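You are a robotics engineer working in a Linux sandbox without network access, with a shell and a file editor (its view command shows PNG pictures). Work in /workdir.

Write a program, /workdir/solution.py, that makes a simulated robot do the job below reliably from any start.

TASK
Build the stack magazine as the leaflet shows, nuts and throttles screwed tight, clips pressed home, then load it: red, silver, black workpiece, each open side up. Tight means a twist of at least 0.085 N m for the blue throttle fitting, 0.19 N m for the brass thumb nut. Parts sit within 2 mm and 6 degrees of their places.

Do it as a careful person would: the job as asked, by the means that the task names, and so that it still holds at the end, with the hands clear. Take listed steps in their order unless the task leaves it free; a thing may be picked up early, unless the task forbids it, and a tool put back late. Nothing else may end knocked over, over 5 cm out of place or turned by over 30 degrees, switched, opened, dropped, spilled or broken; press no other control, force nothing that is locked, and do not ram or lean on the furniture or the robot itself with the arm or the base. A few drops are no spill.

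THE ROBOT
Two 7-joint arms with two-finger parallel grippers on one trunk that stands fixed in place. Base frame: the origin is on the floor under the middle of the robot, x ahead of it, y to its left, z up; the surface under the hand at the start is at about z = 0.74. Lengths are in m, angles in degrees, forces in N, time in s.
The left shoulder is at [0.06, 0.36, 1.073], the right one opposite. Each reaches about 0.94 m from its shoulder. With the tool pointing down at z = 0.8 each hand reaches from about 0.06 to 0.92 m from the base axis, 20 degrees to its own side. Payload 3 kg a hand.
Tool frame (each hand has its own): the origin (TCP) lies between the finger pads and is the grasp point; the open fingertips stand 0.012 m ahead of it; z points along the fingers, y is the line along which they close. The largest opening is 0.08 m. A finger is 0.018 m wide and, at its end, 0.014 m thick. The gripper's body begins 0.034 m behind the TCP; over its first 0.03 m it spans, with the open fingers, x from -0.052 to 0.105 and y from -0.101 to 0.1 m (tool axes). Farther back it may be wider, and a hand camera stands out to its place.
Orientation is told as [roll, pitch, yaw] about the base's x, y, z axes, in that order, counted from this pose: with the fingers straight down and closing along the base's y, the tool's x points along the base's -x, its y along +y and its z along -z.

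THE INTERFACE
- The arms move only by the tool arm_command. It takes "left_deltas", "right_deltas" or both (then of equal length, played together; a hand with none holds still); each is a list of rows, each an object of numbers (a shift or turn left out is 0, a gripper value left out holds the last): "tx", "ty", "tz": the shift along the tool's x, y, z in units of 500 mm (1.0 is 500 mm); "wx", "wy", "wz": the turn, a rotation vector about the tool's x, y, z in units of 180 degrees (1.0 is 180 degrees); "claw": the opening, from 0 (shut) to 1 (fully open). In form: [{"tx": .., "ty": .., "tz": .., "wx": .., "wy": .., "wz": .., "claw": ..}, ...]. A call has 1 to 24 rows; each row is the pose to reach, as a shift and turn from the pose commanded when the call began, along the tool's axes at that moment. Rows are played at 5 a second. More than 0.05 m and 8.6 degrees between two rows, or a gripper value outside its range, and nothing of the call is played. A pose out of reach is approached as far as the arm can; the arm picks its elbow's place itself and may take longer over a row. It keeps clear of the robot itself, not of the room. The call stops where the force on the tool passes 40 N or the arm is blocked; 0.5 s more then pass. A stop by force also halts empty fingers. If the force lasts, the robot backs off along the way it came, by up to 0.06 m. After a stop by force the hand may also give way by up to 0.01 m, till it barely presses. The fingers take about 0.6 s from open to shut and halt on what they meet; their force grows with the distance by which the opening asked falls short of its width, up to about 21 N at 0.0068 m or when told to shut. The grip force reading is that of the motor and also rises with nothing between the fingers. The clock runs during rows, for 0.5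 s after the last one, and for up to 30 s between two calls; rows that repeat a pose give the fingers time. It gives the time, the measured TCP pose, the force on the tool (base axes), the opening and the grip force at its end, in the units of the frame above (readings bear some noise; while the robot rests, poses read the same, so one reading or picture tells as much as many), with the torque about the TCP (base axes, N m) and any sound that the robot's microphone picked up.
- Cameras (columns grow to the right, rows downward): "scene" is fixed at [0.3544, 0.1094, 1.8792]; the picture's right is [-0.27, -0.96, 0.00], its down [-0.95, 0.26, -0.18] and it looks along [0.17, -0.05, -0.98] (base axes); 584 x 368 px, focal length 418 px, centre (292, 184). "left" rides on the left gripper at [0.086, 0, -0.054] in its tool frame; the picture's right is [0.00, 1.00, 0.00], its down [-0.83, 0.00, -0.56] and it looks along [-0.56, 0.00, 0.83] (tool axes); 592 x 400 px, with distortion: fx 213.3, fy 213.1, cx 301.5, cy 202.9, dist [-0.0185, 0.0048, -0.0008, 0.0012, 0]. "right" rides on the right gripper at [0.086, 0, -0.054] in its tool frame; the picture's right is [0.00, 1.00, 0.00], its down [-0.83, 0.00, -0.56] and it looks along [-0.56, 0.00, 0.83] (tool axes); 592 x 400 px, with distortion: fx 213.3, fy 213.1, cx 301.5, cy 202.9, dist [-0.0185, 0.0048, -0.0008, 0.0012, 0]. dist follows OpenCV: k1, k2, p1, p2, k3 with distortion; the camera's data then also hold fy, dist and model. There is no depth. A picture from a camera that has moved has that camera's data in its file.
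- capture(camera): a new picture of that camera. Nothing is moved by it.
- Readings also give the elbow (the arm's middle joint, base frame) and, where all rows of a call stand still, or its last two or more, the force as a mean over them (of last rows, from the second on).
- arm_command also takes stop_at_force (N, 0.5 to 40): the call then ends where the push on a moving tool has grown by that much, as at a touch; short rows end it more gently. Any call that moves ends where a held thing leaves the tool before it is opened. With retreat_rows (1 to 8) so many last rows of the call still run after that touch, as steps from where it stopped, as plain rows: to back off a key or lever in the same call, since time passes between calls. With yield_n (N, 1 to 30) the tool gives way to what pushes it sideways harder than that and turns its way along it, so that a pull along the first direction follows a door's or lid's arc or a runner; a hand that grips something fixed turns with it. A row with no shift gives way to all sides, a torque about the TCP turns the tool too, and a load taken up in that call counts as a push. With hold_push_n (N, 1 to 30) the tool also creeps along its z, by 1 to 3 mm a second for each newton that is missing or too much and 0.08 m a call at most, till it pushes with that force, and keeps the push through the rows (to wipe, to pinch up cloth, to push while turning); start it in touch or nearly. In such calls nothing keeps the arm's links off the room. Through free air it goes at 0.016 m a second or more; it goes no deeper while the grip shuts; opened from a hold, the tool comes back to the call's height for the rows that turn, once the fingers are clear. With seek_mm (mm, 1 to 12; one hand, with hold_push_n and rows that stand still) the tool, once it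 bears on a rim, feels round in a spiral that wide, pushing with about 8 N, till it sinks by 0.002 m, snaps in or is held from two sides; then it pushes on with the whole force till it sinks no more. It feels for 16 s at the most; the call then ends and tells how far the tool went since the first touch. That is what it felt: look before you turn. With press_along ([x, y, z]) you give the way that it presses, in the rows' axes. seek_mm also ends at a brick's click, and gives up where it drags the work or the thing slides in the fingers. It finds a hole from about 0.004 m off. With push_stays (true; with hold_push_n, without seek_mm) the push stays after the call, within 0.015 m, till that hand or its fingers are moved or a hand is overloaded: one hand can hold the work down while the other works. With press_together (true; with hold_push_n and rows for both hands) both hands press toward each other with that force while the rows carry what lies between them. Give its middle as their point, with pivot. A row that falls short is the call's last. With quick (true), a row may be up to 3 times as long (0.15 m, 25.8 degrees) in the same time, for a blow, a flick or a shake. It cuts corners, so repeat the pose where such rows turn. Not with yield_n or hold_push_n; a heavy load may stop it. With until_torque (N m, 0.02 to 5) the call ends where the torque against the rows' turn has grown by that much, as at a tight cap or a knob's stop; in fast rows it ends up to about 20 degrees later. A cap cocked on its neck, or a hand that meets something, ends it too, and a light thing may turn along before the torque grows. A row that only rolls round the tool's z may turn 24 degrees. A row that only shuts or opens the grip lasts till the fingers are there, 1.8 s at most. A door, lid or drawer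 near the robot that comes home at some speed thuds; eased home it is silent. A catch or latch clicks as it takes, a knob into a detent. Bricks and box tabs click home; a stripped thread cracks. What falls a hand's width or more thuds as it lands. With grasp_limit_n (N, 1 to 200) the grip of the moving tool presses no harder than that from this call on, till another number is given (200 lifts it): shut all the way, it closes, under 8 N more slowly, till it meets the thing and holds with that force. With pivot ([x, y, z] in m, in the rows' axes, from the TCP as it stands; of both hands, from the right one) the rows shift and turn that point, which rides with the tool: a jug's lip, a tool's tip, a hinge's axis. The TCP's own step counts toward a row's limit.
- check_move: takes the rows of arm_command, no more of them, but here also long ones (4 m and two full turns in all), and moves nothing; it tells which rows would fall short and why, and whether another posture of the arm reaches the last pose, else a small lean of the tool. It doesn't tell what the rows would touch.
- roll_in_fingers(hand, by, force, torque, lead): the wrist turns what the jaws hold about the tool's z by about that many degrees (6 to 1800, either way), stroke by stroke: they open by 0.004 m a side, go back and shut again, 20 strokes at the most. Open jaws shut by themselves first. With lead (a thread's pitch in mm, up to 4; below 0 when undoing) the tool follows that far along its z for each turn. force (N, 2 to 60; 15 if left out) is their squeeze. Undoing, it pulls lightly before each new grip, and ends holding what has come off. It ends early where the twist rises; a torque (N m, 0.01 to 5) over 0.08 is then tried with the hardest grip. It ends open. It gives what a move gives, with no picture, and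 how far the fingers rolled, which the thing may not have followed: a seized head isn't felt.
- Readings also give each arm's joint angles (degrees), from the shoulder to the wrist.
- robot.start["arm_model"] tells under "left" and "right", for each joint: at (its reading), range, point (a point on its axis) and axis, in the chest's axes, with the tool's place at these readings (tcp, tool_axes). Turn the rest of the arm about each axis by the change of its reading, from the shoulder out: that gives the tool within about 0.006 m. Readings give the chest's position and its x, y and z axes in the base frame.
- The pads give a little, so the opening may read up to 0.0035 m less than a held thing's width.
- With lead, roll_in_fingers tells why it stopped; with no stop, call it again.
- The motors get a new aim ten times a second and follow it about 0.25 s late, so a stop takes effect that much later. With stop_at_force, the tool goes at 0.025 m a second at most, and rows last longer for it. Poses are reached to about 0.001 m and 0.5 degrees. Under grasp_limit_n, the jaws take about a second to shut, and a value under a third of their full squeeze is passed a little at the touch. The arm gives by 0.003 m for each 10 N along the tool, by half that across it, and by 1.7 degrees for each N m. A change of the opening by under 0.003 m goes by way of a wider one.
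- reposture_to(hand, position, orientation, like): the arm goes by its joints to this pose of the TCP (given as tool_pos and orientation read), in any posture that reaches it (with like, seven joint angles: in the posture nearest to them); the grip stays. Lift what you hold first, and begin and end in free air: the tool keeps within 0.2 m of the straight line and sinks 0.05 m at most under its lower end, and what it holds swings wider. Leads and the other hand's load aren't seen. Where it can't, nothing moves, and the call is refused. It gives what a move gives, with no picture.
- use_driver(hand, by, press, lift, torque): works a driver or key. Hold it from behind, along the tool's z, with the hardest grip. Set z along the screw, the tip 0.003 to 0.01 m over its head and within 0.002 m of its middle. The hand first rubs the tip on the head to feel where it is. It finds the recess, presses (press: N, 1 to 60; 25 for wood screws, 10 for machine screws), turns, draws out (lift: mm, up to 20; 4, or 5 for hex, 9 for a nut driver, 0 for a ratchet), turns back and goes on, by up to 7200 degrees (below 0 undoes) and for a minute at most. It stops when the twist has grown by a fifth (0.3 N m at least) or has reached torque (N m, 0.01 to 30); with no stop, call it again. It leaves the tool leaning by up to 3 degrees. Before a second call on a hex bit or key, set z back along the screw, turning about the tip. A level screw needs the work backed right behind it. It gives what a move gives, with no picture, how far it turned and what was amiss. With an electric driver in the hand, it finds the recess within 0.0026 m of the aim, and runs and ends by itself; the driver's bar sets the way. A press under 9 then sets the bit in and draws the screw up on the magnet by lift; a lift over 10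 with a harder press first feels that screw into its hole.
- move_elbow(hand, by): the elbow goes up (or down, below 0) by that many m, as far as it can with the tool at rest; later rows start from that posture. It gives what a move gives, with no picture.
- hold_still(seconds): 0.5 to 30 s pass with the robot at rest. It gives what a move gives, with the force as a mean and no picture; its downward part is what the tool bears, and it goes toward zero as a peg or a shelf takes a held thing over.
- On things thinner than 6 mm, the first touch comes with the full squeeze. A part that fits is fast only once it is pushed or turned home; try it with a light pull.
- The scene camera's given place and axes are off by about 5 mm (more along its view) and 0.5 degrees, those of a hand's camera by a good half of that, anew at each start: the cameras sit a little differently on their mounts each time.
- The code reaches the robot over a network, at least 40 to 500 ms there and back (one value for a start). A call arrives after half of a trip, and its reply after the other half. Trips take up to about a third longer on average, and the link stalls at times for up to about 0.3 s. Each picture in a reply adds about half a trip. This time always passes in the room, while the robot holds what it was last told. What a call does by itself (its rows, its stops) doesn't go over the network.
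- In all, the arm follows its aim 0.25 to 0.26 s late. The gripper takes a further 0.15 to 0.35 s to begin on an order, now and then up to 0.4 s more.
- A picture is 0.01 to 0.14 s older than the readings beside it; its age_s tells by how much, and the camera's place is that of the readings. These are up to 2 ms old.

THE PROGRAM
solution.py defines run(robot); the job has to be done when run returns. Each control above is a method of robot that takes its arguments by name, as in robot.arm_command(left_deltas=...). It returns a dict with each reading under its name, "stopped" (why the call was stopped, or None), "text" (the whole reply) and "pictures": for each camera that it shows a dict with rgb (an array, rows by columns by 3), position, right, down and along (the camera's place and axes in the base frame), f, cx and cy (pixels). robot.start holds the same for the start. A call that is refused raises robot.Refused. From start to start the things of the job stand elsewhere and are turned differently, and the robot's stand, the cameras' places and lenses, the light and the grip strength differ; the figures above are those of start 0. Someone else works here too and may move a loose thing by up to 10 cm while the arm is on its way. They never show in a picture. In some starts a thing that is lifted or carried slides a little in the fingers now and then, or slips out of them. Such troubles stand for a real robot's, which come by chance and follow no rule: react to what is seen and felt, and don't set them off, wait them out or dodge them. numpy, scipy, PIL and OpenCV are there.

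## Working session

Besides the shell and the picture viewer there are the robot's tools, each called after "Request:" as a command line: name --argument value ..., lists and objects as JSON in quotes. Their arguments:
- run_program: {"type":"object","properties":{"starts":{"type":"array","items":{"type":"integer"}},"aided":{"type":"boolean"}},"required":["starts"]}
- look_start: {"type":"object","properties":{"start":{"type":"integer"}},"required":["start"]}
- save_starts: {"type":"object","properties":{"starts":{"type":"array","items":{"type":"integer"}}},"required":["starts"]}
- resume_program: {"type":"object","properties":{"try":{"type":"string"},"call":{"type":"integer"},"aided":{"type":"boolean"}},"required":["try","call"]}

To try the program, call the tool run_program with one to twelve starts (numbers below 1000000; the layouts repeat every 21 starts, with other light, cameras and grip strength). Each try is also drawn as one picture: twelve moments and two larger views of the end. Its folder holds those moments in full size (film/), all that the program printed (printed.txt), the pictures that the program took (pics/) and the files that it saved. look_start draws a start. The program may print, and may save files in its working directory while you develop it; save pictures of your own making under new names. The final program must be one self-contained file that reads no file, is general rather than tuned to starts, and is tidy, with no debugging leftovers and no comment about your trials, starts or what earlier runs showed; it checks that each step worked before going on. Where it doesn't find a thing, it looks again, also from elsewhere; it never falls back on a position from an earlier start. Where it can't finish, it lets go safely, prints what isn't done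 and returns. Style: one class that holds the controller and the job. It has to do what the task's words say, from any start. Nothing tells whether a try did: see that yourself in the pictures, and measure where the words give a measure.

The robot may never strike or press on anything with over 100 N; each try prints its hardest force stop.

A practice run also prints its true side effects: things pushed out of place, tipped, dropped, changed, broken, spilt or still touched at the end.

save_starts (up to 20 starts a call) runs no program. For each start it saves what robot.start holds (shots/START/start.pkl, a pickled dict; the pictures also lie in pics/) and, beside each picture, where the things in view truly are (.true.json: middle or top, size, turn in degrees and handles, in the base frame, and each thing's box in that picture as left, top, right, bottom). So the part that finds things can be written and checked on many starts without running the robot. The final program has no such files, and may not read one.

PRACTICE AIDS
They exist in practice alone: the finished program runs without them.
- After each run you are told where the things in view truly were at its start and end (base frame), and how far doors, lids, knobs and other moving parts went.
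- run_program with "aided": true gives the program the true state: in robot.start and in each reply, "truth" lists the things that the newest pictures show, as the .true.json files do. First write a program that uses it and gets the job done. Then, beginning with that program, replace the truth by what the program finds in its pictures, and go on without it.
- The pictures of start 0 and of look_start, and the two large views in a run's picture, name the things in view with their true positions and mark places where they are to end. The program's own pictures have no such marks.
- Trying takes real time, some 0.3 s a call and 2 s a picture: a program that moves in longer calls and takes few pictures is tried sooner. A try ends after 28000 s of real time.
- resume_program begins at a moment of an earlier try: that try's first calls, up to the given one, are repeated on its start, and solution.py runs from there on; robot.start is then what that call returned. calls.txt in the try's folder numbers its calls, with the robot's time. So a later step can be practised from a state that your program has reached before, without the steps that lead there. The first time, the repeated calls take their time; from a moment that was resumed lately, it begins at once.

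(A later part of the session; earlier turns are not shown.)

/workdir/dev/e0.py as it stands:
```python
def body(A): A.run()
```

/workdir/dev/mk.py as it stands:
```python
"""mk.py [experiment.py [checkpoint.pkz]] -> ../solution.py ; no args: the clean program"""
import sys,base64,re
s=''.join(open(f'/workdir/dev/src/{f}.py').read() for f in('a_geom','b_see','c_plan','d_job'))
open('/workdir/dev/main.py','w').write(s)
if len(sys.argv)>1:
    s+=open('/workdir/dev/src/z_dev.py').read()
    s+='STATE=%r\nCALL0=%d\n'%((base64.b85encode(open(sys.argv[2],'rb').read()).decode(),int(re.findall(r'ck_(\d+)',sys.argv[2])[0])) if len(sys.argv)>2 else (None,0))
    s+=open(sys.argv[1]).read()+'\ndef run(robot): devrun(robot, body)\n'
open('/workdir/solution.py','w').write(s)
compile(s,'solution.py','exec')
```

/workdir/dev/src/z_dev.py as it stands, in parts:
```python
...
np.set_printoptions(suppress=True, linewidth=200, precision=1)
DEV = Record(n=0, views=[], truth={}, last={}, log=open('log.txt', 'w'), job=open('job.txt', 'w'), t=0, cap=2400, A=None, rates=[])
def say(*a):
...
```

Request:
run_program --starts '[125,126,129,131,132,134,136,140,142,143,144,145]' --aided false

```text
start 125: the program ran to its end; ended at 1269 s after 679 calls; force stops 0; side effects: none; picture: runs/039_start125/film.png
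truly, at the start (base frame, m): feeder base plate middle [0.76, 0.074, 0.771], turned -98.0 degrees; gold guide rail middle [0.831, 0.325, 0.753], turned 15.0 degrees; gold guide rail middle [0.804, 0.423, 0.753], turned -166.0 degrees; white pusher middle [0.673, 0.301, 0.751], turned 8.0 degrees; orange link pin middle [0.582, 0.203, 0.756], turned 85.0 degrees; red end stop middle [0.505, 0.369, 0.756], turned 178.0 degrees; blue tube bridge middle [0.903, -0.303, 0.75], turned 102.0 degrees; clear magazine tube middle [0.759, -0.176, 0.775], turned -68.0 degrees; red workpiece middle [0.596, -0.186, 0.752], turned 56.0 degrees; silver workpiece middle [0.535, -0.119, 0.752], turned -96.0 degrees; black workpiece middle [0.671, -0.302, 0.752], turned 41.0 degrees; push cylinder middle [0.564, 0.367, 0.751], turned -72.0 degrees; blue throttle fitting middle [0.558, 0.252, 0.757], turned -15.0 degrees; blue throttle fitting middle [0.654, 0.17, 0.757], turned 63.0 degrees; black reed switch middle [0.582, 0.03, 0.772], turned -85.0 degrees; black reed switch middle [0.586, -0.015, 0.772], turned -85.0 degrees
truly, at the end (base frame, m): feeder base plate middle [0.757, 0.073, 0.771], turned -99.0 degrees; gold guide rail middle [0.775, -0.011, 0.767], turned -98.0 degrees; gold guide rail middle [0.715, -0.002, 0.767], turned 81.0 degrees; white pusher middle [0.756, 0.063, 0.765], turned -97.0 degrees; orange link pin middle [0.761, 0.1, 0.774], turned 93.0 degrees; red end stop middle [0.732, -0.09, 0.77], turned 80.0 degrees; blue tube bridge middle [0.903, -0.303, 0.75], turned 102.0 degrees; clear magazine tube middle [0.759, -0.176, 0.775], turned -68.0 degrees; red workpiece middle [0.596, -0.186, 0.752], turned 56.0 degrees; silver workpiece middle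 [0.535, -0.119, 0.752], turned -96.0 degrees; black workpiece middle [0.671, -0.302, 0.752], turned 41.0 degrees; push cylinder middle [0.771, 0.164, 0.771], turned -98.0 degrees; blue throttle fitting middle [0.78, 0.225, 0.793], turned -1.0 degrees; blue throttle fitting middle [0.767, 0.138, 0.793], turned 37.0 degrees; black reed switch middle [0.524, 0.258, 0.746], turned -30.0 degrees; black reed switch middle [0.776, 0.201, 0.779], turned -99.0 degrees
Not done: the reed could not be picked up; left undone: reed, bridge, nut, nut, tube, red workpiece, silver workpiece, black workpiece.

start 126: the program ran to its end; ended at 1362 s after 427 calls; force stops 0; side effects: none; picture: runs/039_start126/film.png
truly, at the start (base frame, m): feeder base plate middle [0.7, 0.075, 0.771], turned -90.0 degrees; gold guide rail middle [0.74, 0.362, 0.753], turned -90.0 degrees; gold guide rail middle [0.886, 0.417, 0.753], turned 89.0 degrees; white pusher middle [0.678, 0.366, 0.751], turned -77.0 degrees; orange link pin middle [0.505, 0.301, 0.756], turned -92.0 degrees; red end stop middle [0.839, 0.37, 0.756], turned -179.0 degrees; blue tube bridge middle [0.843, -0.229, 0.75], turned 39.0 degrees; clear magazine tube middle [0.595, -0.113, 0.775], turned 138.0 degrees; red workpiece middle [0.526, -0.235, 0.752], turned 150.0 degrees; silver workpiece middle [0.713, -0.173, 0.752], turned 11.0 degrees; black workpiece middle [0.603, -0.253, 0.752], turned -51.0 degrees; push cylinder middle [0.555, 0.32, 0.751], turned -97.0 degrees; blue throttle fitting middle [0.789, -0.08, 0.757], turned 171.0 degrees; blue throttle fitting middle [0.623, 0.08, 0.757], turned 8.0 degrees; black reed switch middle [0.543, 0.022, 0.772], turned -91.0 degrees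; black reed switch middle [0.542, -0.024, 0.772], turned -91.0 degrees
truly, at the end (base frame, m): feeder base plate middle [0.699, 0.075, 0.771], turned -90.0 degrees; gold guide rail middle [0.669, -0.005, 0.767], turned -90.0 degrees; gold guide rail middle [0.729, -0.005, 0.767], turned 90.0 degrees; white pusher middle [0.699, 0.065, 0.765], turned -89.0 degrees; orange link pin middle [0.698, 0.103, 0.774], turned -122.0 degrees; red end stop middle [0.7, -0.09, 0.77], turned -90.0 degrees; blue tube bridge middle [0.699, -0.006, 0.791], turned 90.0 degrees; clear magazine tube middle [0.699, -0.005, 0.824], turned 153.0 degrees; red workpiece middle [0.699, -0.005, 0.766], turned 180.0 degrees; silver workpiece middle [0.699, -0.005, 0.791], turned 25.0 degrees; black workpiece middle [0.699, -0.005, 0.816], turned -36.0 degrees; push cylinder middle [0.698, 0.167, 0.771], turned -90.0 degrees; blue throttle fitting middle [0.698, 0.141, 0.793], turned -166.0 degrees; blue throttle fitting middle [0.698, 0.229, 0.793], turned -27.0 degrees; black reed switch middle [0.698, 0.165, 0.779], turned -91.0 degrees; black reed switch middle [0.698, 0.205, 0.779], turned -89.0 degrees
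The magazine is built and loaded.

start 129: the program ran to its end; ended at 1156 s after 422 calls; force stops 0; side effects: none; picture: runs/039_start129/film.png
truly, at the start (base frame, m): feeder base plate middle [0.788, -0.019, 0.771], turned -83.0 degrees; gold guide rail middle [0.671, 0.371, 0.753], turned -2.0 degrees; gold guide rail middle [0.89, 0.321, 0.753], turned -2.0 degrees; white pusher middle [0.631, 0.245, 0.751], turned -72.0 degrees; orange link pin middle [0.681, -0.019, 0.756], turned 48.0 degrees; red end stop middle [0.669, 0.137, 0.756], turned -139.0 degrees; blue tube bridge middle [0.778, -0.316, 0.75], turned 11.0 degrees; clear magazine tube middle [0.657, -0.243, 0.775], turned -51.0 degrees; red workpiece middle [0.933, -0.393, 0.752], turned 115.0 degrees; silver workpiece middle [0.655, -0.359, 0.752], turned 72.0 degrees; black workpiece middle [0.573, -0.299, 0.752], turned -56.0 degrees; push cylinder middle [0.526, 0.094, 0.751], turned -83.0 degrees; blue throttle fitting middle [0.682, 0.041, 0.757], turned 132.0 degrees; blue throttle fitting middle [0.688, 0.08, 0.757], turned -83.0 degrees; black reed switch middle [0.595, -0.067, 0.772], turned -90.0 degrees; black reed switch middle [0.595, -0.113, 0.772], turned -90.0 degrees
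truly, at the end (base frame, m): feeder base plate middle [0.769, -0.022, 0.771], turned -87.0 degrees; gold guide rail middle [0.743, -0.104, 0.767], turned -87.0 degrees; gold guide rail middle [0.802, -0.1, 0.767], turned -88.0 degrees; white pusher middle [0.77, -0.033, 0.765], turned -86.0 degrees; orange link pin middle [0.565, 0.0, 0.747], turned -14.0 degrees; red end stop middle [0.776, -0.187, 0.77], turned 93.0 degrees; blue tube bridge middle [0.778, -0.316, 0.75], turned 11.0 degrees; clear magazine tube middle [0.657, -0.243, 0.775], turned -51.0 degrees; red workpiece middle [0.933, -0.393, 0.752], turned 115.0 degrees; silver workpiece middle [0.655, -0.359, 0.752], turned 72.0 degrees; black workpiece middle [0.573, -0.299, 0.752], turned -56.0 degrees; push cylinder middle [0.765, 0.07, 0.771], turned -87.0 degrees; blue throttle fitting middle [0.762, 0.132, 0.793], turned 154.0 degrees; blue throttle fitting middle [0.766, 0.044, 0.793], turned -46.0 degrees; black reed switch middle [0.595, -0.067, 0.772], turned -90.0 degrees; black reed switch middle [0.595, -0.113, 0.772], turned -90.0 degrees
Not done: no hand can get at the pin; left undone: pin, sensor, reed, reed, bridge, nut, nut, tube, red workpiece, silver workpiece, black workpiece.

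start 131: the program ran to its end; ended at 800 s after 284 calls; force stops 0; side effects: none; picture: runs/039_start131/film.png
truly, at the start (base frame, m): feeder base plate middle [0.707, 0.034, 0.771], turned -89.0 degrees; gold guide rail middle [0.693, 0.405, 0.753], turned 2.0 degrees; gold guide rail middle [0.923, 0.315, 0.753], turned 163.0 degrees; white pusher middle [0.55, 0.335, 0.751], turned 106.0 degrees; orange link pin middle [0.591, 0.153, 0.756], turned 127.0 degrees; red end stop middle [0.703, 0.314, 0.756], turned -3.0 degrees; blue tube bridge middle [0.762, -0.216, 0.75], turned -92.0 degrees; clear magazine tube middle [0.698, -0.317, 0.775], turned -78.0 degrees; red workpiece middle [0.585, -0.153, 0.752], turned -158.0 degrees; silver workpiece middle [0.799, -0.324, 0.752], turned 81.0 degrees; black workpiece middle [0.546, -0.224, 0.752], turned 81.0 degrees; push cylinder middle [0.618, 0.276, 0.751], turned -97.0 degrees; blue throttle fitting middle [0.58, 0.047, 0.757], turned 111.0 degrees; blue throttle fitting middle [0.802, 0.312, 0.757], turned 72.0 degrees; black reed switch middle [0.527, 0.005, 0.772], turned -90.0 degrees; black reed switch middle [0.527, -0.041, 0.772], turned -90.0 degrees
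truly, at the end (base frame, m): feeder base plate middle [0.706, 0.034, 0.771], turned -89.0 degrees; gold guide rail middle [0.678, -0.047, 0.767], turned -89.0 degrees; gold guide rail middle [0.737, -0.046, 0.767], turned 90.0 degrees; white pusher middle [0.707, 0.023, 0.765], turned -89.0 degrees; orange link pin middle [0.484, 0.16, 0.747], turned -55.0 degrees; red end stop middle [0.709, -0.132, 0.77], turned -89.0 degrees; blue tube bridge middle [0.762, -0.216, 0.75], turned -92.0 degrees; clear magazine tube middle [0.698, -0.317, 0.775], turned -78.0 degrees; red workpiece middle [0.585, -0.153, 0.752], turned -158.0 degrees; silver workpiece middle [0.799, -0.324, 0.752], turned 81.0 degrees; black workpiece middle [0.546, -0.224, 0.752], turned 81.0 degrees; push cylinder middle [0.705, 0.126, 0.771], turned -89.0 degrees; blue throttle fitting middle [0.705, 0.1, 0.793], turned 56.0 degrees; blue throttle fitting middle [0.704, 0.188, 0.793], turned 61.0 degrees; black reed switch middle [0.527, 0.005, 0.772], turned -90.0 degrees; black reed switch middle [0.527, -0.041, 0.772], turned -90.0 degrees
Not done: no hand can get at the pin; left undone: pin, sensor, reed, reed, bridge, nut, nut, tube, red workpiece, silver workpiece, black workpiece.

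start 132: the program ran to its end; ended at 1280 s after 429 calls; force stops 0; side effects: none; picture: runs/039_start132/film.png
truly, at the start (base frame, m): feeder base plate middle [0.742, -0.023, 0.771], turned -83.0 degrees; gold guide rail middle [0.656, 0.233, 0.753], turned -157.0 degrees; gold guide rail middle [0.812, 0.311, 0.753], turned 95.0 degrees; white pusher middle [0.913, 0.308, 0.751], turned -115.0 degrees; red end stop middle [0.593, 0.146, 0.756], turned 75.0 degrees; blue tube bridge middle [0.829, -0.305, 0.75], turned -49.0 degrees; clear magazine tube middle [0.489, -0.2, 0.775], turned -144.0 degrees; red workpiece middle [0.565, -0.191, 0.752], turned 108.0 degrees; silver workpiece middle [0.697, -0.268, 0.752], turned -35.0 degrees; black workpiece middle [0.644, -0.34, 0.752], turned 169.0 degrees; push cylinder middle [0.61, 0.337, 0.751], turned 177.0 degrees; blue throttle fitting middle [0.627, -0.065, 0.757], turned -64.0 degrees; blue throttle fitting middle [0.624, -0.219, 0.757], turned 107.0 degrees; black reed switch middle [0.533, -0.062, 0.772], turned -88.0 degrees; black reed switch middle [0.535, -0.108, 0.772], turned -88.0 degrees; green light sensor middle [0.504, 0.212, 0.752], turned -38.0 degrees
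truly, at the end (base frame, m): feeder base plate middle [0.737, -0.024, 0.771], turned -83.0 degrees; gold guide rail middle [0.776, -0.1, 0.767], turned -84.0 degrees; gold guide rail middle [0.717, -0.106, 0.767], turned 97.0 degrees; white pusher middle [0.738, -0.033, 0.765], turned -82.0 degrees; orange link pin middle [0.733, 0.004, 0.774], turned 102.0 degrees; red end stop middle [0.756, -0.188, 0.77], turned -84.0 degrees; blue tube bridge middle [0.746, -0.103, 0.791], turned -83.0 degrees; clear magazine tube middle [0.62, -0.04, 0.775], turned -129.0 degrees; red workpiece middle [0.566, -0.197, 0.752], turned 102.0 degrees; silver workpiece middle [0.697, -0.268, 0.752], turned -35.0 degrees; black workpiece middle [0.644, -0.34, 0.752], turned 169.0 degrees; push cylinder middle [0.726, 0.068, 0.771], turned -83.0 degrees; blue throttle fitting middle [0.719, 0.129, 0.793], turned -73.0 degrees; blue throttle fitting middle [0.729, 0.042, 0.793], turned 119.0 degrees; black reed switch middle [0.722, 0.105, 0.779], turned -84.0 degrees; black reed switch middle [0.727, 0.066, 0.779], turned -84.0 degrees
Not done: no hand can get at the nut; left undone: nut, tube, red workpiece, silver workpiece, black workpiece.

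start 134: the program ran to its end; ended at 1451 s after 490 calls; force stops 0; side effects: none; picture: runs/039_start134/film.png
truly, at the start (base frame, m): feeder base plate middle [0.73, 0.0, 0.771], turned -89.0 degrees; gold guide rail middle [0.619, 0.207, 0.753], turned -81.0 degrees; gold guide rail middle [0.811, 0.297, 0.753], turned -84.0 degrees; white pusher middle [0.905, 0.311, 0.751], turned -108.0 degrees; orange link pin middle [0.526, -0.082, 0.756], turned -129.0 degrees; red end stop middle [0.558, 0.348, 0.756], turned -25.0 degrees; blue tube bridge middle [0.941, -0.294, 0.75], turned -104.0 degrees; clear magazine tube middle [0.838, -0.332, 0.775], turned 145.0 degrees; red workpiece middle [0.654, -0.299, 0.752], turned 88.0 degrees; silver workpiece middle [0.556, -0.261, 0.752], turned -92.0 degrees; black workpiece middle [0.728, -0.278, 0.752], turned 112.0 degrees; push cylinder middle [0.682, 0.401, 0.751], turned 6.0 degrees; blue throttle fitting middle [0.498, 0.094, 0.757], turned 75.0 degrees; blue throttle fitting middle [0.834, 0.041, 0.757], turned -38.0 degrees; black reed switch middle [0.603, -0.079, 0.772], turned -88.0 degrees; black reed switch middle [0.605, -0.125, 0.772], turned -88.0 degrees
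truly, at the end (base frame, m): feeder base plate middle [0.728, 0.0, 0.771], turned -89.0 degrees; gold guide rail middle [0.7, -0.08, 0.767], turned -89.0 degrees; gold guide rail middle [0.759, -0.079, 0.767], turned -89.0 degrees; white pusher middle [0.728, -0.01, 0.765], turned -90.0 degrees; orange link pin middle [0.727, 0.028, 0.774], turned -128.0 degrees; red end stop middle [0.731, -0.165, 0.77], turned 91.0 degrees; blue tube bridge middle [0.729, -0.08, 0.791], turned -89.0 degrees; clear magazine tube middle [0.729, -0.079, 0.824], turned 177.0 degrees; red workpiece middle [0.729, -0.081, 0.766], turned 104.0 degrees; silver workpiece middle [0.729, -0.081, 0.791], turned -92.0 degrees; black workpiece middle [0.729, -0.08, 0.816], turned 102.0 degrees; push cylinder middle [0.726, 0.092, 0.771], turned -89.0 degrees; blue throttle fitting middle [0.725, 0.154, 0.793], turned 94.0 degrees; blue throttle fitting middle [0.727, 0.066, 0.793], turned 42.0 degrees; black reed switch middle [0.726, 0.09, 0.779], turned -88.0 degrees; black reed switch middle [0.726, 0.13, 0.779], turned -89.0 degrees
The magazine is built and loaded.

start 136: the program ran to its end; ended at 1719 s after 511 calls; force stops 0; side effects: none; picture: runs/039_start136/film.png
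truly, at the start (base frame, m): feeder base plate middle [0.588, 0.037, 0.771], turned 93.0 degrees; gold guide rail middle [0.59, 0.341, 0.753], turned -100.0 degrees; gold guide rail middle [0.76, 0.372, 0.753], turned -115.0 degrees; white pusher middle [0.46, 0.417, 0.751], turned -164.0 degrees; orange link pin middle [0.388, -0.349, 0.756], turned -26.0 degrees; red end stop middle [0.479, 0.203, 0.756], turned 93.0 degrees; blue tube bridge middle [0.63, -0.249, 0.75], turned -89.0 degrees; clear magazine tube middle [0.526, -0.245, 0.775], turned 66.0 degrees; red workpiece middle [0.714, -0.301, 0.752], turned -77.0 degrees; silver workpiece middle [0.421, -0.182, 0.752], turned 40.0 degrees; black workpiece middle [0.379, -0.279, 0.752], turned 168.0 degrees; push cylinder middle [0.394, 0.283, 0.751], turned -75.0 degrees; blue throttle fitting middle [0.473, 0.058, 0.757], turned 166.0 degrees; blue throttle fitting middle [0.686, 0.301, 0.757], turned 179.0 degrees; black reed switch middle [0.408, -0.024, 0.772], turned -88.0 degrees; black reed switch middle [0.41, -0.07, 0.772], turned -88.0 degrees
truly, at the end (base frame, m): feeder base plate middle [0.586, 0.036, 0.771], turned 94.0 degrees; gold guide rail middle [0.61, 0.118, 0.767], turned -85.0 degrees; gold guide rail middle [0.551, 0.113, 0.767], turned -86.0 degrees; white pusher middle [0.585, 0.046, 0.765], turned 95.0 degrees; orange link pin middle [0.589, 0.007, 0.774], turned 37.0 degrees; blue tube bridge middle [0.581, 0.115, 0.791], turned -86.0 degrees; clear magazine tube middle [0.581, 0.115, 0.824], turned 102.0 degrees; silver workpiece middle [0.58, 0.116, 0.791], turned 74.0 degrees; black workpiece middle [0.582, 0.115, 0.816], turned -142.0 degrees; push cylinder middle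 [0.593, -0.056, 0.771], turned 94.0 degrees; blue throttle fitting middle [0.591, -0.03, 0.793], turned 155.0 degrees; blue throttle fitting middle [0.597, -0.118, 0.793], turned 140.0 degrees; black reed switch middle [0.596, -0.094, 0.779], turned -86.0 degrees; black reed switch middle [0.593, -0.054, 0.779], turned -86.0 degrees; green light sensor middle [0.574, 0.199, 0.79], turned 95.0 degrees; brass thumb nut middle [0.548, 0.152, 0.799], turned -16.0 degrees
The magazine is built and loaded.

start 140: the program ran to its end; ended at 1345 s after 459 calls; force stops 0; side effects: none; picture: runs/039_start140/film.png
truly, at the start (base frame, m): feeder base plate middle [0.713, -0.02, 0.771], turned -97.0 degrees; gold guide rail middle [0.715, 0.286, 0.753], turned -85.0 degrees; gold guide rail middle [0.909, 0.271, 0.753], turned 130.0 degrees; white pusher middle [0.644, 0.314, 0.751], turned -63.0 degrees; orange link pin middle [0.498, 0.284, 0.756], turned 12.0 degrees; red end stop middle [0.642, 0.211, 0.756], turned -69.0 degrees; blue tube bridge middle [0.766, -0.295, 0.75], turned -100.0 degrees; clear magazine tube middle [0.833, -0.402, 0.775], turned 130.0 degrees; red workpiece middle [0.509, -0.266, 0.752], turned -32.0 degrees; silver workpiece middle [0.589, -0.304, 0.752], turned 62.0 degrees; black workpiece middle [0.578, -0.217, 0.752], turned 31.0 degrees; push cylinder middle [0.559, 0.209, 0.751], turned -80.0 degrees; blue throttle fitting middle [0.602, -0.149, 0.757], turned 65.0 degrees; blue throttle fitting middle [0.487, 0.35, 0.757], turned -95.0 degrees; black reed switch middle [0.534, -0.059, 0.772], turned -86.0 degrees; black reed switch middle [0.537, -0.105, 0.772], turned -86.0 degrees
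truly, at the end (base frame, m): feeder base plate middle [0.704, -0.019, 0.771], turned -99.0 degrees; gold guide rail middle [0.663, -0.094, 0.767], turned -99.0 degrees; gold guide rail middle [0.722, -0.102, 0.767], turned 81.0 degrees; white pusher middle [0.703, -0.029, 0.765], turned -98.0 degrees; orange link pin middle [0.708, 0.008, 0.774], turned -27.0 degrees; red end stop middle [0.679, -0.183, 0.77], turned -98.0 degrees; blue tube bridge middle [0.692, -0.098, 0.791], turned -99.0 degrees; clear magazine tube middle [0.692, -0.098, 0.824], turned 152.0 degrees; red workpiece middle [0.692, -0.098, 0.766], turned -26.0 degrees; silver workpiece middle [0.692, -0.098, 0.791], turned 83.0 degrees; black workpiece middle [0.691, -0.099, 0.816], turned 37.0 degrees; push cylinder middle [0.718, 0.072, 0.771], turned -98.0 degrees; blue throttle fitting middle [0.714, 0.046, 0.793], turned 16.0 degrees; blue throttle fitting middle [0.727, 0.133, 0.793], turned -128.0 degrees; black reed switch middle [0.724, 0.109, 0.779], turned -99.0 degrees; black reed switch middle [0.718, 0.07, 0.779], turned -99.0 degrees
The magazine is built and loaded.

start 142: the program ran to its end; ended at 1460 s after 445 calls; force stops 0; side effects: none; picture: runs/039_start142/film.png
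truly, at the start (base frame, m): feeder base plate middle [0.74, -0.049, 0.771], turned -91.0 degrees; gold guide rail middle [0.752, 0.228, 0.753], turned -106.0 degrees; gold guide rail middle [0.91, 0.235, 0.753], turned 174.0 degrees; white pusher middle [0.584, 0.118, 0.751], turned -61.0 degrees; orange link pin middle [0.861, 0.112, 0.756], turned -31.0 degrees; red end stop middle [0.649, -0.069, 0.756], turned -18.0 degrees; blue tube bridge middle [0.788, -0.352, 0.75], turned -84.0 degrees; clear magazine tube middle [0.667, -0.296, 0.775], turned -17.0 degrees; red workpiece middle [0.885, -0.483, 0.752], turned 142.0 degrees; silver workpiece middle [0.528, -0.263, 0.752], turned -12.0 degrees; black workpiece middle [0.603, -0.399, 0.752], turned -90.0 degrees; push cylinder middle [0.589, 0.248, 0.751], turned -38.0 degrees; blue throttle fitting middle [0.524, 0.002, 0.757], turned -58.0 degrees; blue throttle fitting middle [0.644, 0.017, 0.757], turned 166.0 degrees; black reed switch middle [0.58, -0.125, 0.772], turned -91.0 degrees; black reed switch middle [0.579, -0.171, 0.772], turned -91.0 degrees
truly, at the end (base frame, m): feeder base plate middle [0.739, -0.049, 0.771], turned -91.0 degrees; gold guide rail middle [0.708, -0.128, 0.767], turned -91.0 degrees; gold guide rail middle [0.767, -0.13, 0.767], turned 89.0 degrees; white pusher middle [0.739, -0.059, 0.765], turned -91.0 degrees; orange link pin middle [0.74, -0.021, 0.774], turned -76.0 degrees; red end stop middle [0.736, -0.214, 0.77], turned -91.0 degrees; blue tube bridge middle [0.737, -0.129, 0.791], turned -91.0 degrees; clear magazine tube middle [0.737, -0.129, 0.824], turned -3.0 degrees; silver workpiece middle [0.737, -0.129, 0.791], turned -13.0 degrees; black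 workpiece middle [0.736, -0.13, 0.816], turned -76.0 degrees; push cylinder middle [0.741, 0.043, 0.771], turned -91.0 degrees; blue throttle fitting middle [0.74, 0.017, 0.793], turned -117.0 degrees; blue throttle fitting middle [0.741, 0.105, 0.793], turned 138.0 degrees; black reed switch middle [0.741, 0.041, 0.779], turned -90.0 degrees; black reed switch middle [0.741, 0.081, 0.779], turned -91.0 degrees; green light sensor middle [0.736, -0.212, 0.79], turned -91.0 degrees
The magazine is built and loaded.

start 143: the program ran to its end; ended at 1490 s after 484 calls; force stops 0; side effects: none; picture: runs/039_start143/film.png
truly, at the start (base frame, m): feeder base plate middle [0.75, -0.025, 0.771], turned -90.0 degrees; gold guide rail middle [0.696, 0.352, 0.753], turned 9.0 degrees; gold guide rail middle [0.855, 0.278, 0.753], turned -88.0 degrees; white pusher middle [0.762, 0.245, 0.751], turned -66.0 degrees; orange link pin middle [0.527, -0.144, 0.756], turned 144.0 degrees; red end stop middle [0.531, -0.022, 0.756], turned -35.0 degrees; blue tube bridge middle [0.848, -0.383, 0.75], turned 22.0 degrees; clear magazine tube middle [0.729, -0.289, 0.775], turned 168.0 degrees; red workpiece middle [0.56, -0.362, 0.752], turned -129.0 degrees; silver workpiece middle [0.557, -0.207, 0.752], turned -1.0 degrees; black workpiece middle [0.634, -0.365, 0.752], turned -129.0 degrees; push cylinder middle [0.663, 0.178, 0.751], turned -90.0 degrees; blue throttle fitting middle [0.867, 0.149, 0.757], turned 175.0 degrees; blue throttle fitting middle [0.65, -0.085, 0.757], turned -106.0 degrees; black reed switch middle [0.595, -0.067, 0.772], turned -90.0 degrees; black reed switch middle [0.595, -0.113, 0.772], turned -90.0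 degrees
truly, at the end (base frame, m): feeder base plate middle [0.748, -0.025, 0.771], turned -90.0 degrees; gold guide rail middle [0.718, -0.105, 0.767], turned -90.0 degrees; gold guide rail middle [0.777, -0.105, 0.767], turned -90.0 degrees; white pusher middle [0.748, -0.035, 0.765], turned -90.0 degrees; orange link pin middle [0.747, 0.003, 0.774], turned 158.0 degrees; red end stop middle [0.747, -0.191, 0.77], turned -90.0 degrees; blue tube bridge middle [0.747, -0.106, 0.791], turned 90.0 degrees; clear magazine tube middle [0.747, -0.106, 0.824], turned -177.0 degrees; red workpiece middle [0.747, -0.107, 0.766], turned -115.0 degrees; silver workpiece middle [0.747, -0.106, 0.791], turned -1.0 degrees; black workpiece middle [0.748, -0.105, 0.816], turned -114.0 degrees; push cylinder middle [0.748, 0.067, 0.771], turned -90.0 degrees; blue throttle fitting middle [0.748, 0.041, 0.793], turned 120.0 degrees; blue throttle fitting middle [0.748, 0.129, 0.793], turned -148.0 degrees; black reed switch middle [0.748, 0.065, 0.779], turned -90.0 degrees; black reed switch middle [0.748, 0.105, 0.779], turned -91.0 degrees
The magazine is built and loaded.

start 144: the program ran to its end; ended at 1395 s after 470 calls; force stops 0; side effects: none; picture: runs/039_start144/film.png
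truly, at the start (base frame, m): feeder base plate middle [0.719, -0.066, 0.771], turned -90.0 degrees; gold guide rail middle [0.928, 0.252, 0.753], turned 107.0 degrees; gold guide rail middle [0.799, 0.227, 0.753], turned -97.0 degrees; white pusher middle [0.68, 0.194, 0.751], turned -78.0 degrees; orange link pin middle [0.487, -0.382, 0.756], turned 80.0 degrees; red end stop middle [0.621, 0.301, 0.756], turned 146.0 degrees; blue tube bridge middle [0.881, -0.373, 0.75], turned -2.0 degrees; clear magazine tube middle [0.72, -0.42, 0.775], turned 70.0 degrees; red workpiece middle [0.758, -0.5, 0.752], turned 16.0 degrees; silver workpiece middle [0.573, -0.365, 0.752], turned 39.0 degrees; black workpiece middle [0.595, -0.284, 0.752], turned 109.0 degrees; push cylinder middle [0.566, 0.187, 0.751], turned -137.0 degrees; blue throttle fitting middle [0.454, 0.26, 0.757], turned 163.0 degrees; blue throttle fitting middle [0.807, 0.075, 0.757], turned 176.0 degrees; black reed switch middle [0.518, -0.157, 0.772], turned -81.0 degrees; black reed switch middle [0.526, -0.202, 0.772], turned -81.0 degrees
truly, at the end (base frame, m): feeder base plate middle [0.717, -0.066, 0.771], turned -89.0 degrees; gold guide rail middle [0.747, -0.146, 0.767], turned 90.0 degrees; gold guide rail middle [0.688, -0.146, 0.767], turned -89.0 degrees; white pusher middle [0.717, -0.076, 0.765], turned -89.0 degrees; orange link pin middle [0.716, -0.039, 0.774], turned 126.0 degrees; red end stop middle [0.719, -0.231, 0.77], turned 91.0 degrees; blue tube bridge middle [0.717, -0.146, 0.791], turned 90.0 degrees; clear magazine tube middle [0.717, -0.147, 0.824], turned 85.0 degrees; red workpiece middle [0.717, -0.146, 0.766], turned 47.0 degrees; silver workpiece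 middle [0.716, -0.146, 0.791], turned 55.0 degrees; black workpiece middle [0.718, -0.147, 0.816], turned 110.0 degrees; push cylinder middle [0.716, 0.026, 0.771], turned -89.0 degrees; blue throttle fitting middle [0.715, 0.088, 0.793], turned 152.0 degrees; blue throttle fitting middle [0.716, 0.0, 0.793], turned 95.0 degrees; black reed switch middle [0.715, 0.064, 0.779], turned -89.0 degrees; black reed switch middle [0.716, 0.024, 0.779], turned -90.0 degrees
The magazine is built and loaded.

start 145: the program ran to its end; ended at 1673 s after 522 calls; force stops 0; side effects: none; picture: runs/039_start145/film.png
truly, at the start (base frame, m): feeder base plate middle [0.756, -0.003, 0.771], turned -91.0 degrees; gold guide rail middle [0.942, 0.332, 0.753], turned 106.0 degrees; gold guide rail middle [0.642, 0.427, 0.753], turned -11.0 degrees; white pusher middle [0.864, 0.303, 0.751], turned -82.0 degrees; orange link pin middle [0.679, 0.11, 0.756], turned -116.0 degrees; red end stop middle [0.524, 0.108, 0.756], turned 102.0 degrees; blue tube bridge middle [0.838, -0.324, 0.75], turned 134.0 degrees; clear magazine tube middle [0.684, -0.261, 0.775], turned 143.0 degrees; red workpiece middle [0.663, -0.185, 0.752], turned -12.0 degrees; silver workpiece middle [0.605, -0.263, 0.752], turned 58.0 degrees; black workpiece middle [0.576, -0.187, 0.752], turned 110.0 degrees; push cylinder middle [0.643, 0.313, 0.751], turned 131.0 degrees; blue throttle fitting middle [0.652, 0.028, 0.757], turned 166.0 degrees; blue throttle fitting middle [0.533, 0.308, 0.757], turned -94.0 degrees; black reed switch middle [0.595, -0.017, 0.772], turned -90.0 degrees; black reed switch middle [0.595, -0.063, 0.772], turned -90.0 degrees
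truly, at the end (base frame, m): feeder base plate middle [0.754, -0.004, 0.771], turned -91.0 degrees; gold guide rail middle [0.782, -0.084, 0.767], turned 89.0 degrees; gold guide rail middle [0.724, -0.083, 0.767], turned -91.0 degrees; white pusher middle [0.754, -0.014, 0.765], turned -90.0 degrees; orange link pin middle [0.754, 0.025, 0.774], turned -177.0 degrees; red end stop middle [0.751, -0.169, 0.77], turned 89.0 degrees; blue tube bridge middle [0.752, -0.084, 0.791], turned 89.0 degrees; clear magazine tube middle [0.752, -0.084, 0.824], turned 157.0 degrees; red workpiece middle [0.752, -0.084, 0.766], turned 2.0 degrees; silver workpiece middle [0.752, -0.084, 0.791], turned 71.0 degrees; black workpiece middle [0.752, -0.085, 0.816], turned 124.0 degrees; push cylinder middle [0.756, 0.089, 0.771], turned -91.0 degrees; blue throttle fitting middle [0.755, 0.062, 0.793], turned 121.0 degrees; blue throttle fitting middle [0.757, 0.15, 0.793], turned -102.0 degrees; black reed switch middle [0.756, 0.086, 0.779], turned -91.0 degrees; black reed switch middle [0.756, 0.126, 0.779], turned -91.0 degrees
The magazine is built and loaded.
```

```bash
cd /workdir/dev; R=../runs/039_start129; ls $R; ls $R/pics | wc -l; ls $R/pics | tail -8; tail -5 $R/calls.txt | cut -c1-200; cat $R/pics/$(ls $R/pics | grep json | tail -1) | head -c 900
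```

```text
calls.txt
film
film.png
pics
printed.txt
solution.py
172
453_left.json
453_left.png
459_left.json
459_left.png
464_right.json
464_right.png
470_right.json
470_right.png
418 1117.6 s arm_command
419 1119.0 s arm_command
420 1120.4 s arm_command
421 1120.5 s capture
422 1156.0 s arm_command
{"position": [0.5178, -0.0913, 0.8844], "right": [-0.885, 0.4653, 0.0119], "down": [0.4188, 0.785, 0.4564], "along": [0.2031, 0.4089, -0.8896], "f": 213.3, "cx": 301.5, "cy": 202.9, "fy": 213.1, "dist": [-0.0185, 0.0048, -0.0008, 0.0012, 0], "model": "radial", "age_s": 0.047}
```

```bash
cd /workdir/dev; export OMP_NUM_THREADS=1 OPENBLAS_NUM_THREADS=1; cat > pm.py <<'E'
"""pm.py RUN:from:to[:x0,y0,x1,y1[:scale]] ... -> v/m.png (the program's own pictures, by index among its pngs)"""
import sys,glob,cv2,numpy as np,os
ims=[]
for a in sys.argv[1:]:
    f=a.split(':'); P=sorted(glob.glob(f'/workdir/runs/{f[0]}/pics/*.png'))
    for p in P[int(f[1]):int(f[2]) if f[2] else None]:
        im=cv2.imread(p); im=np.uint8(np.clip(im*(235/np.percentile(im,99.5)),0,255))
        if len(f)>3 and f[3]: x0,y0,x1,y1=map(int,f[3].split(',')); im=im[y0:y1,x0:x1]
        s=float(f[4]) if len(f)>4 else .6
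        im=cv2.resize(im,None,fx=s,fy=s,interpolation=cv2.INTER_AREA if s<1 else cv2.INTER_CUBIC)
        cv2.putText(im,f[0][9:]+' '+os.path.basename(p)[:5],(3,14),0,.5,(0,255,255),1); ims.append(im)
h=max(i.shape[0] for i in ims); w=max(i.shape[1] for i in ims); cols=max(1,1440//w); rows=-(-len(ims)//cols)
M=np.zeros((rows*h,cols*w,3),np.uint8)
for k,i in enumerate(ims): M[k//cols*h:k//cols*h+i.shape[0],k%cols*w:k%cols*w+i.shape[1]]=i
cv2.imwrite('/workdir/v/m.png',M)
E
python pm.py 039_start129:-8: 039_start131:-8: 039_start132:-4: ; cat c9.py
```

```text
"""planner dry run: c9.py plain K.. | c9.py drop SEED N"""
from p1 import *
import glob,copy
S={}
for f in sorted(glob.glob('../runs/0[12]*_start*/ck_*.pkz'),key=lambda f:(f.split('/')[2][:3],-int(f.split('ck_')[1][:-4]))):
    if int(f.split('ck_')[1][:-4])<75 and f.split('/')[2][:3] in('017','018','019','020','021'): S[int(f.split('start')[1].split('/')[0])%21]=f[8:]
def world(k):
    if k in S: return load(S[k])
    parts,H,free=pickle.load(open(f'map{k}.pkl','rb'))
    A=Assembler(Record(start={})); A.parts=[new_part(p.kind,p.frame) for p in parts]; A.furniture=H; A.free=free; A.plate=A.parts[0]
    for p in A.parts:
        if p.name=='reed': p.carrier=[q for q in A.parts if q.name=='holder'][0]
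    return A
def desc(pl):
    if pl.stroke: return f'STROKE{pl.hold.hand[0]}{np.degrees(norm(lean_of(pl.hold.pose))):.0f}p{pl.stroke.push}({pl.cost:.0f})'
    g=pl.hold.grip; T=pl.part.frame@pl.hold.spin@g.pose
    return f'{pl.hold.hand[0]}{np.degrees(norm(lean_of(T))):.0f}'+(f'x{g.pose[0,3]*1e3:.0f}' if abs(g.pose[0,3])>.02 else '')+f'({pl.cost:.0f})'
def dostep(A,st):
    o='';n=0
    if all(p.cost>CRAMPED for p in A.places(st,padded(with_parts(A.furniture,[A.plate])))): A.plate.frame=shift(-.025)@A.plate.frame; o+='DRAW '
    for _ in range(7):
        try: pl=A.next_move(st)
        except RuntimeError: o+='NONE'; pl=Record(part=[p for p in A.parts if p.name==st.name][0]); break
        o+=(pl.part.name if pl.part.name!=st.name else '')+desc(pl)
        if pl.stroke:
            F=pl.stroke.frames[-1]; pl.part.frame=laid_on(pl.part.shape,F,A.heights(pl.part)); o+='> '; continue
        if pl.spot is None: break
        pl.part.frame=pl.spot; pl.part.carrier=None; o+=f'>{rest_of(pl.part.name,pl.spot) or ""} '
    else: o+='LOOP'
    finish(A,st,pl.part); return o
def finish(A,st,part):
    A.parts=[p for p in A.parts if p is not part]; A.done.append(st); A.plate.shape=assembly([d for d in A.done if not d.fall])
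if __name__=='__main__':
  if sys.argv[1]=='plain':
    for k in map(int,sys.argv[2:]):
        A=world(k); t0=time.time(); out=[st.name[:4]+':'+dostep(A,st) for st in LEAFLET]
        print(k,round(time.time()-t0),' '.join(o for o in out if '>' in o or 'NONE' in o or 'DRAW' in o or 'S' in o),flush=True)
  else:
    for seed in range(int(sys.argv[2]),int(sys.argv[3])):
        R=np.random.default_rng(seed); k=R.integers(20); A=world(k); i=R.integers(18)
        if k==15: A.plate.frame=shift(-.025)@A.plate.frame
        for st in LEAFLET[:i]: finish(A,st,[p for p in A.parts if p.name==st.name][0])
        st=LEAFLET[i]; part=[p for p in A.parts if p.name==st.name][-1]
        A.parts=[p for p in A.parts if p is part or p.name!=st.name]
        H=A.heights(part); home=part.frame; idx=R.integers(len(rests(st.name)))
        if st.name in('rail','cylinder','pusher','bridge') and size(st.name,rests(st.name)[idx])[2]>45: idx=0
        for _ in range(200):
            a=R.uniform(0,1)**2; xy=home[:2,3]*(1-a)+a*A.target(st)[:2,3]+R.normal(0,.02,2)
            F=shift(*xy,TABLE)@turn('z',heading(home)+R.normal(0,25) if size(st.name,np.eye(4))[0]>90 else R.uniform(0,360))@rests(st.name)[idx]
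            P=apply(F,skin(part.shape,.004)); h=H[cells(P)]
            if h.max()==0 and A.free[cells(P)].all(): break
            if h.max()<.015 and (h>0).mean()>.6: F=raised(F,h.max()); break
        part.frame=F; part.carrier=None; t0=time.time(); o=dostep(A,st)
        print(seed,'L',k,st.name,'rest',idx,np.round(F[:3,3]*1e3),o,f'{time.time()-t0:.0f}s',flush=True)
```

View /workdir/v/m.png

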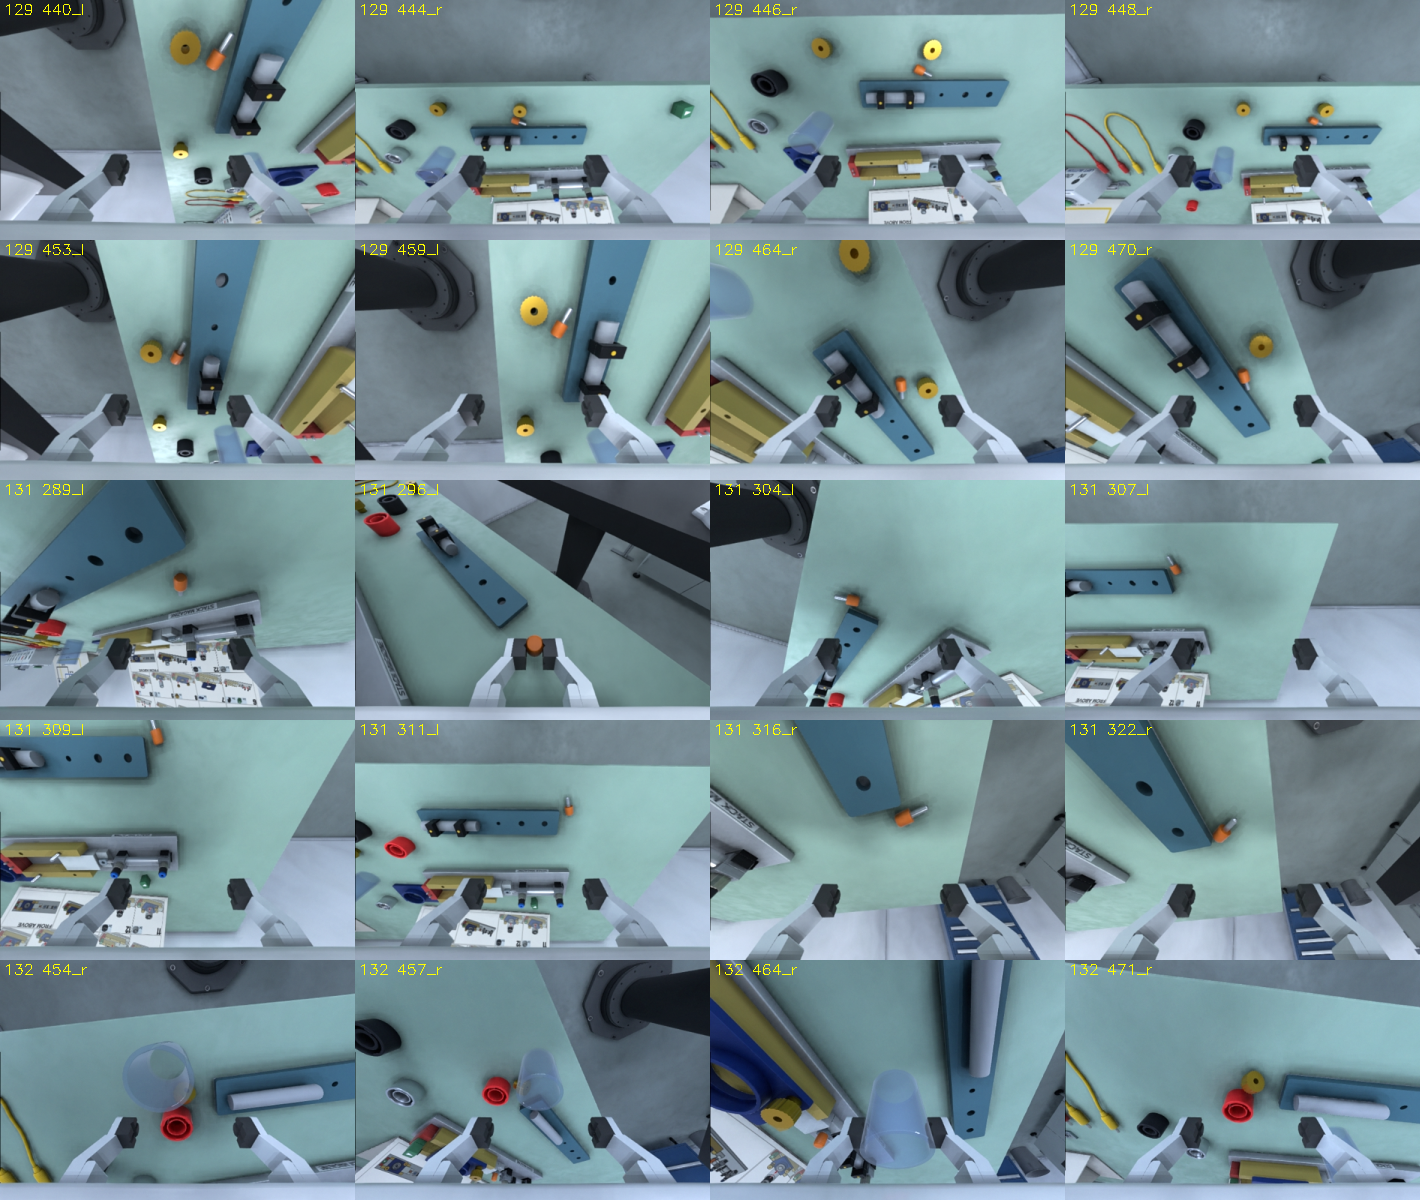

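```bash
cd /workdir/dev; export OMP_NUM_THREADS=1 OPENBLAS_NUM_THREADS=1; python pm.py 039_start129:-24:-8:100,20,500,330:.6 039_start132:-16:-4:100,20,500,330:.6; cp ../v/m.png ../v/m2.png; ls ../runs/039_start125/pics/*.png | wc -l; python pm.py 039_start125:-78::140,40,460,330:.45
```

```text
130
```

View /workdir/v/m2.png

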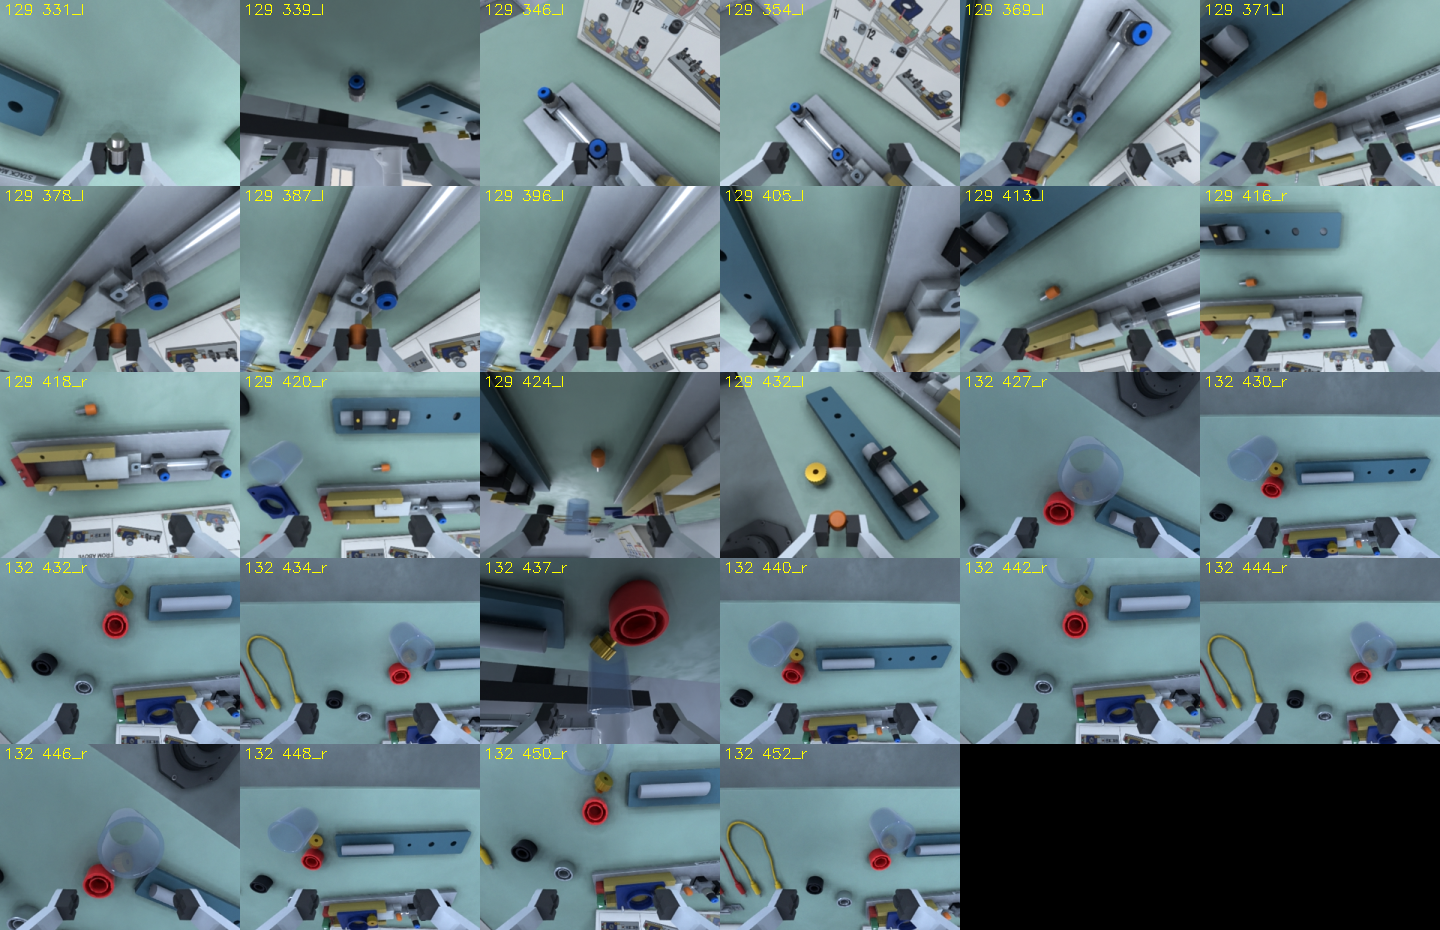

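View /workdir/v/m.png

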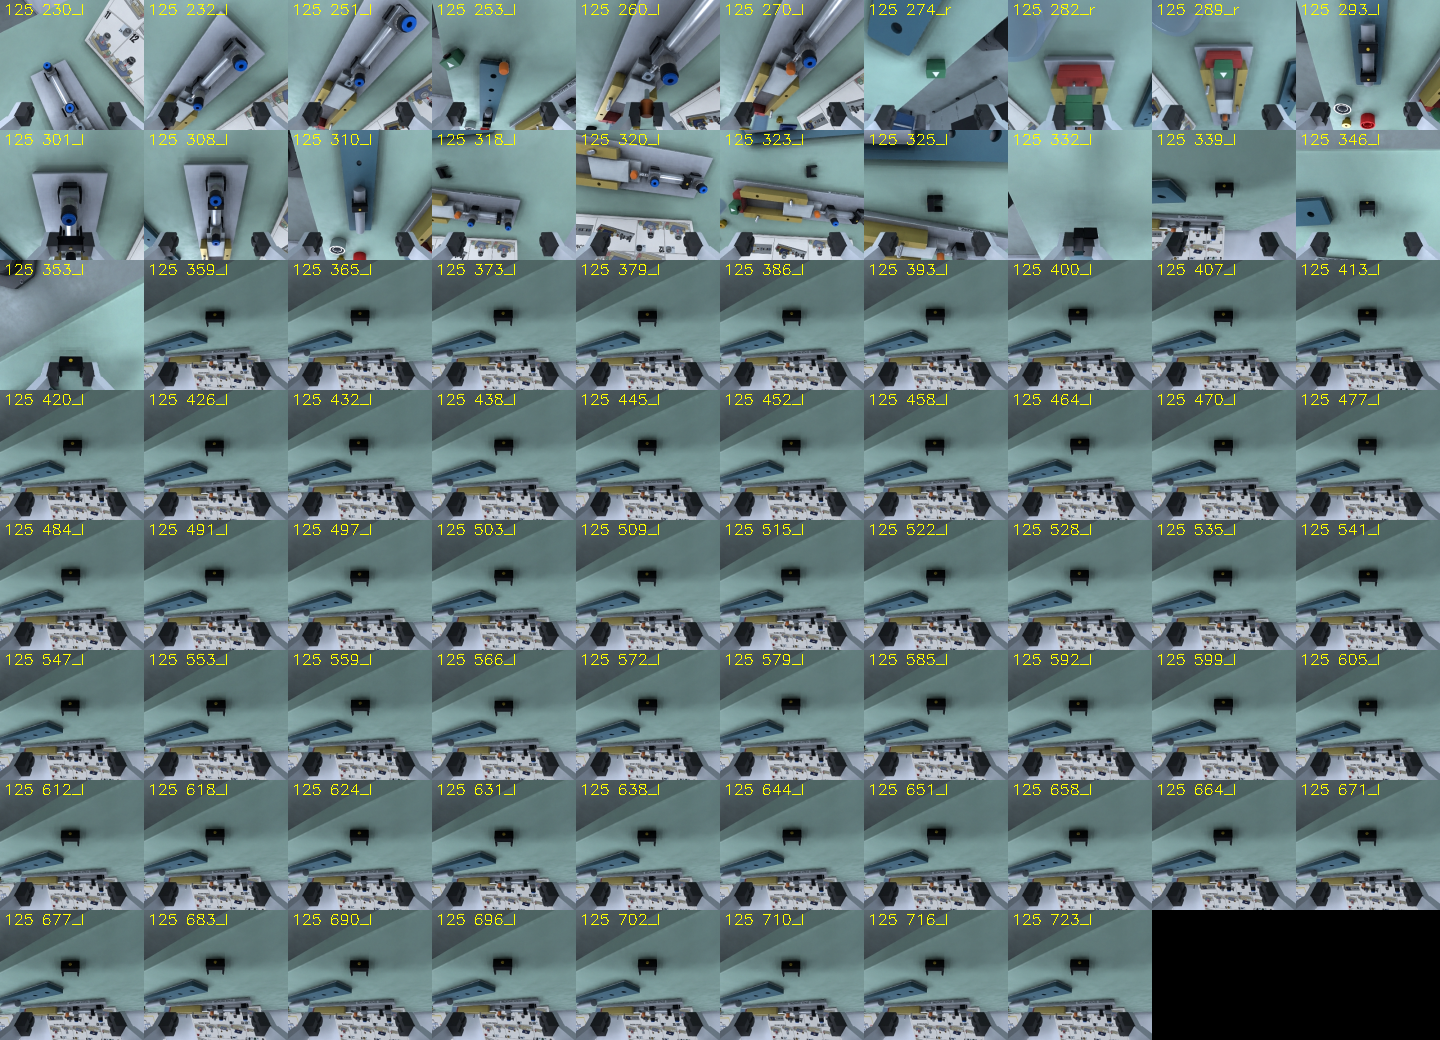

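```bash
cd /workdir/dev; sed -i 's/cap=2400/cap=1350/' src/z_dev.py; python mk.py e0.py; sed -i 's/cap=1350/cap=2400/' src/z_dev.py
```

```text
(no output)
```

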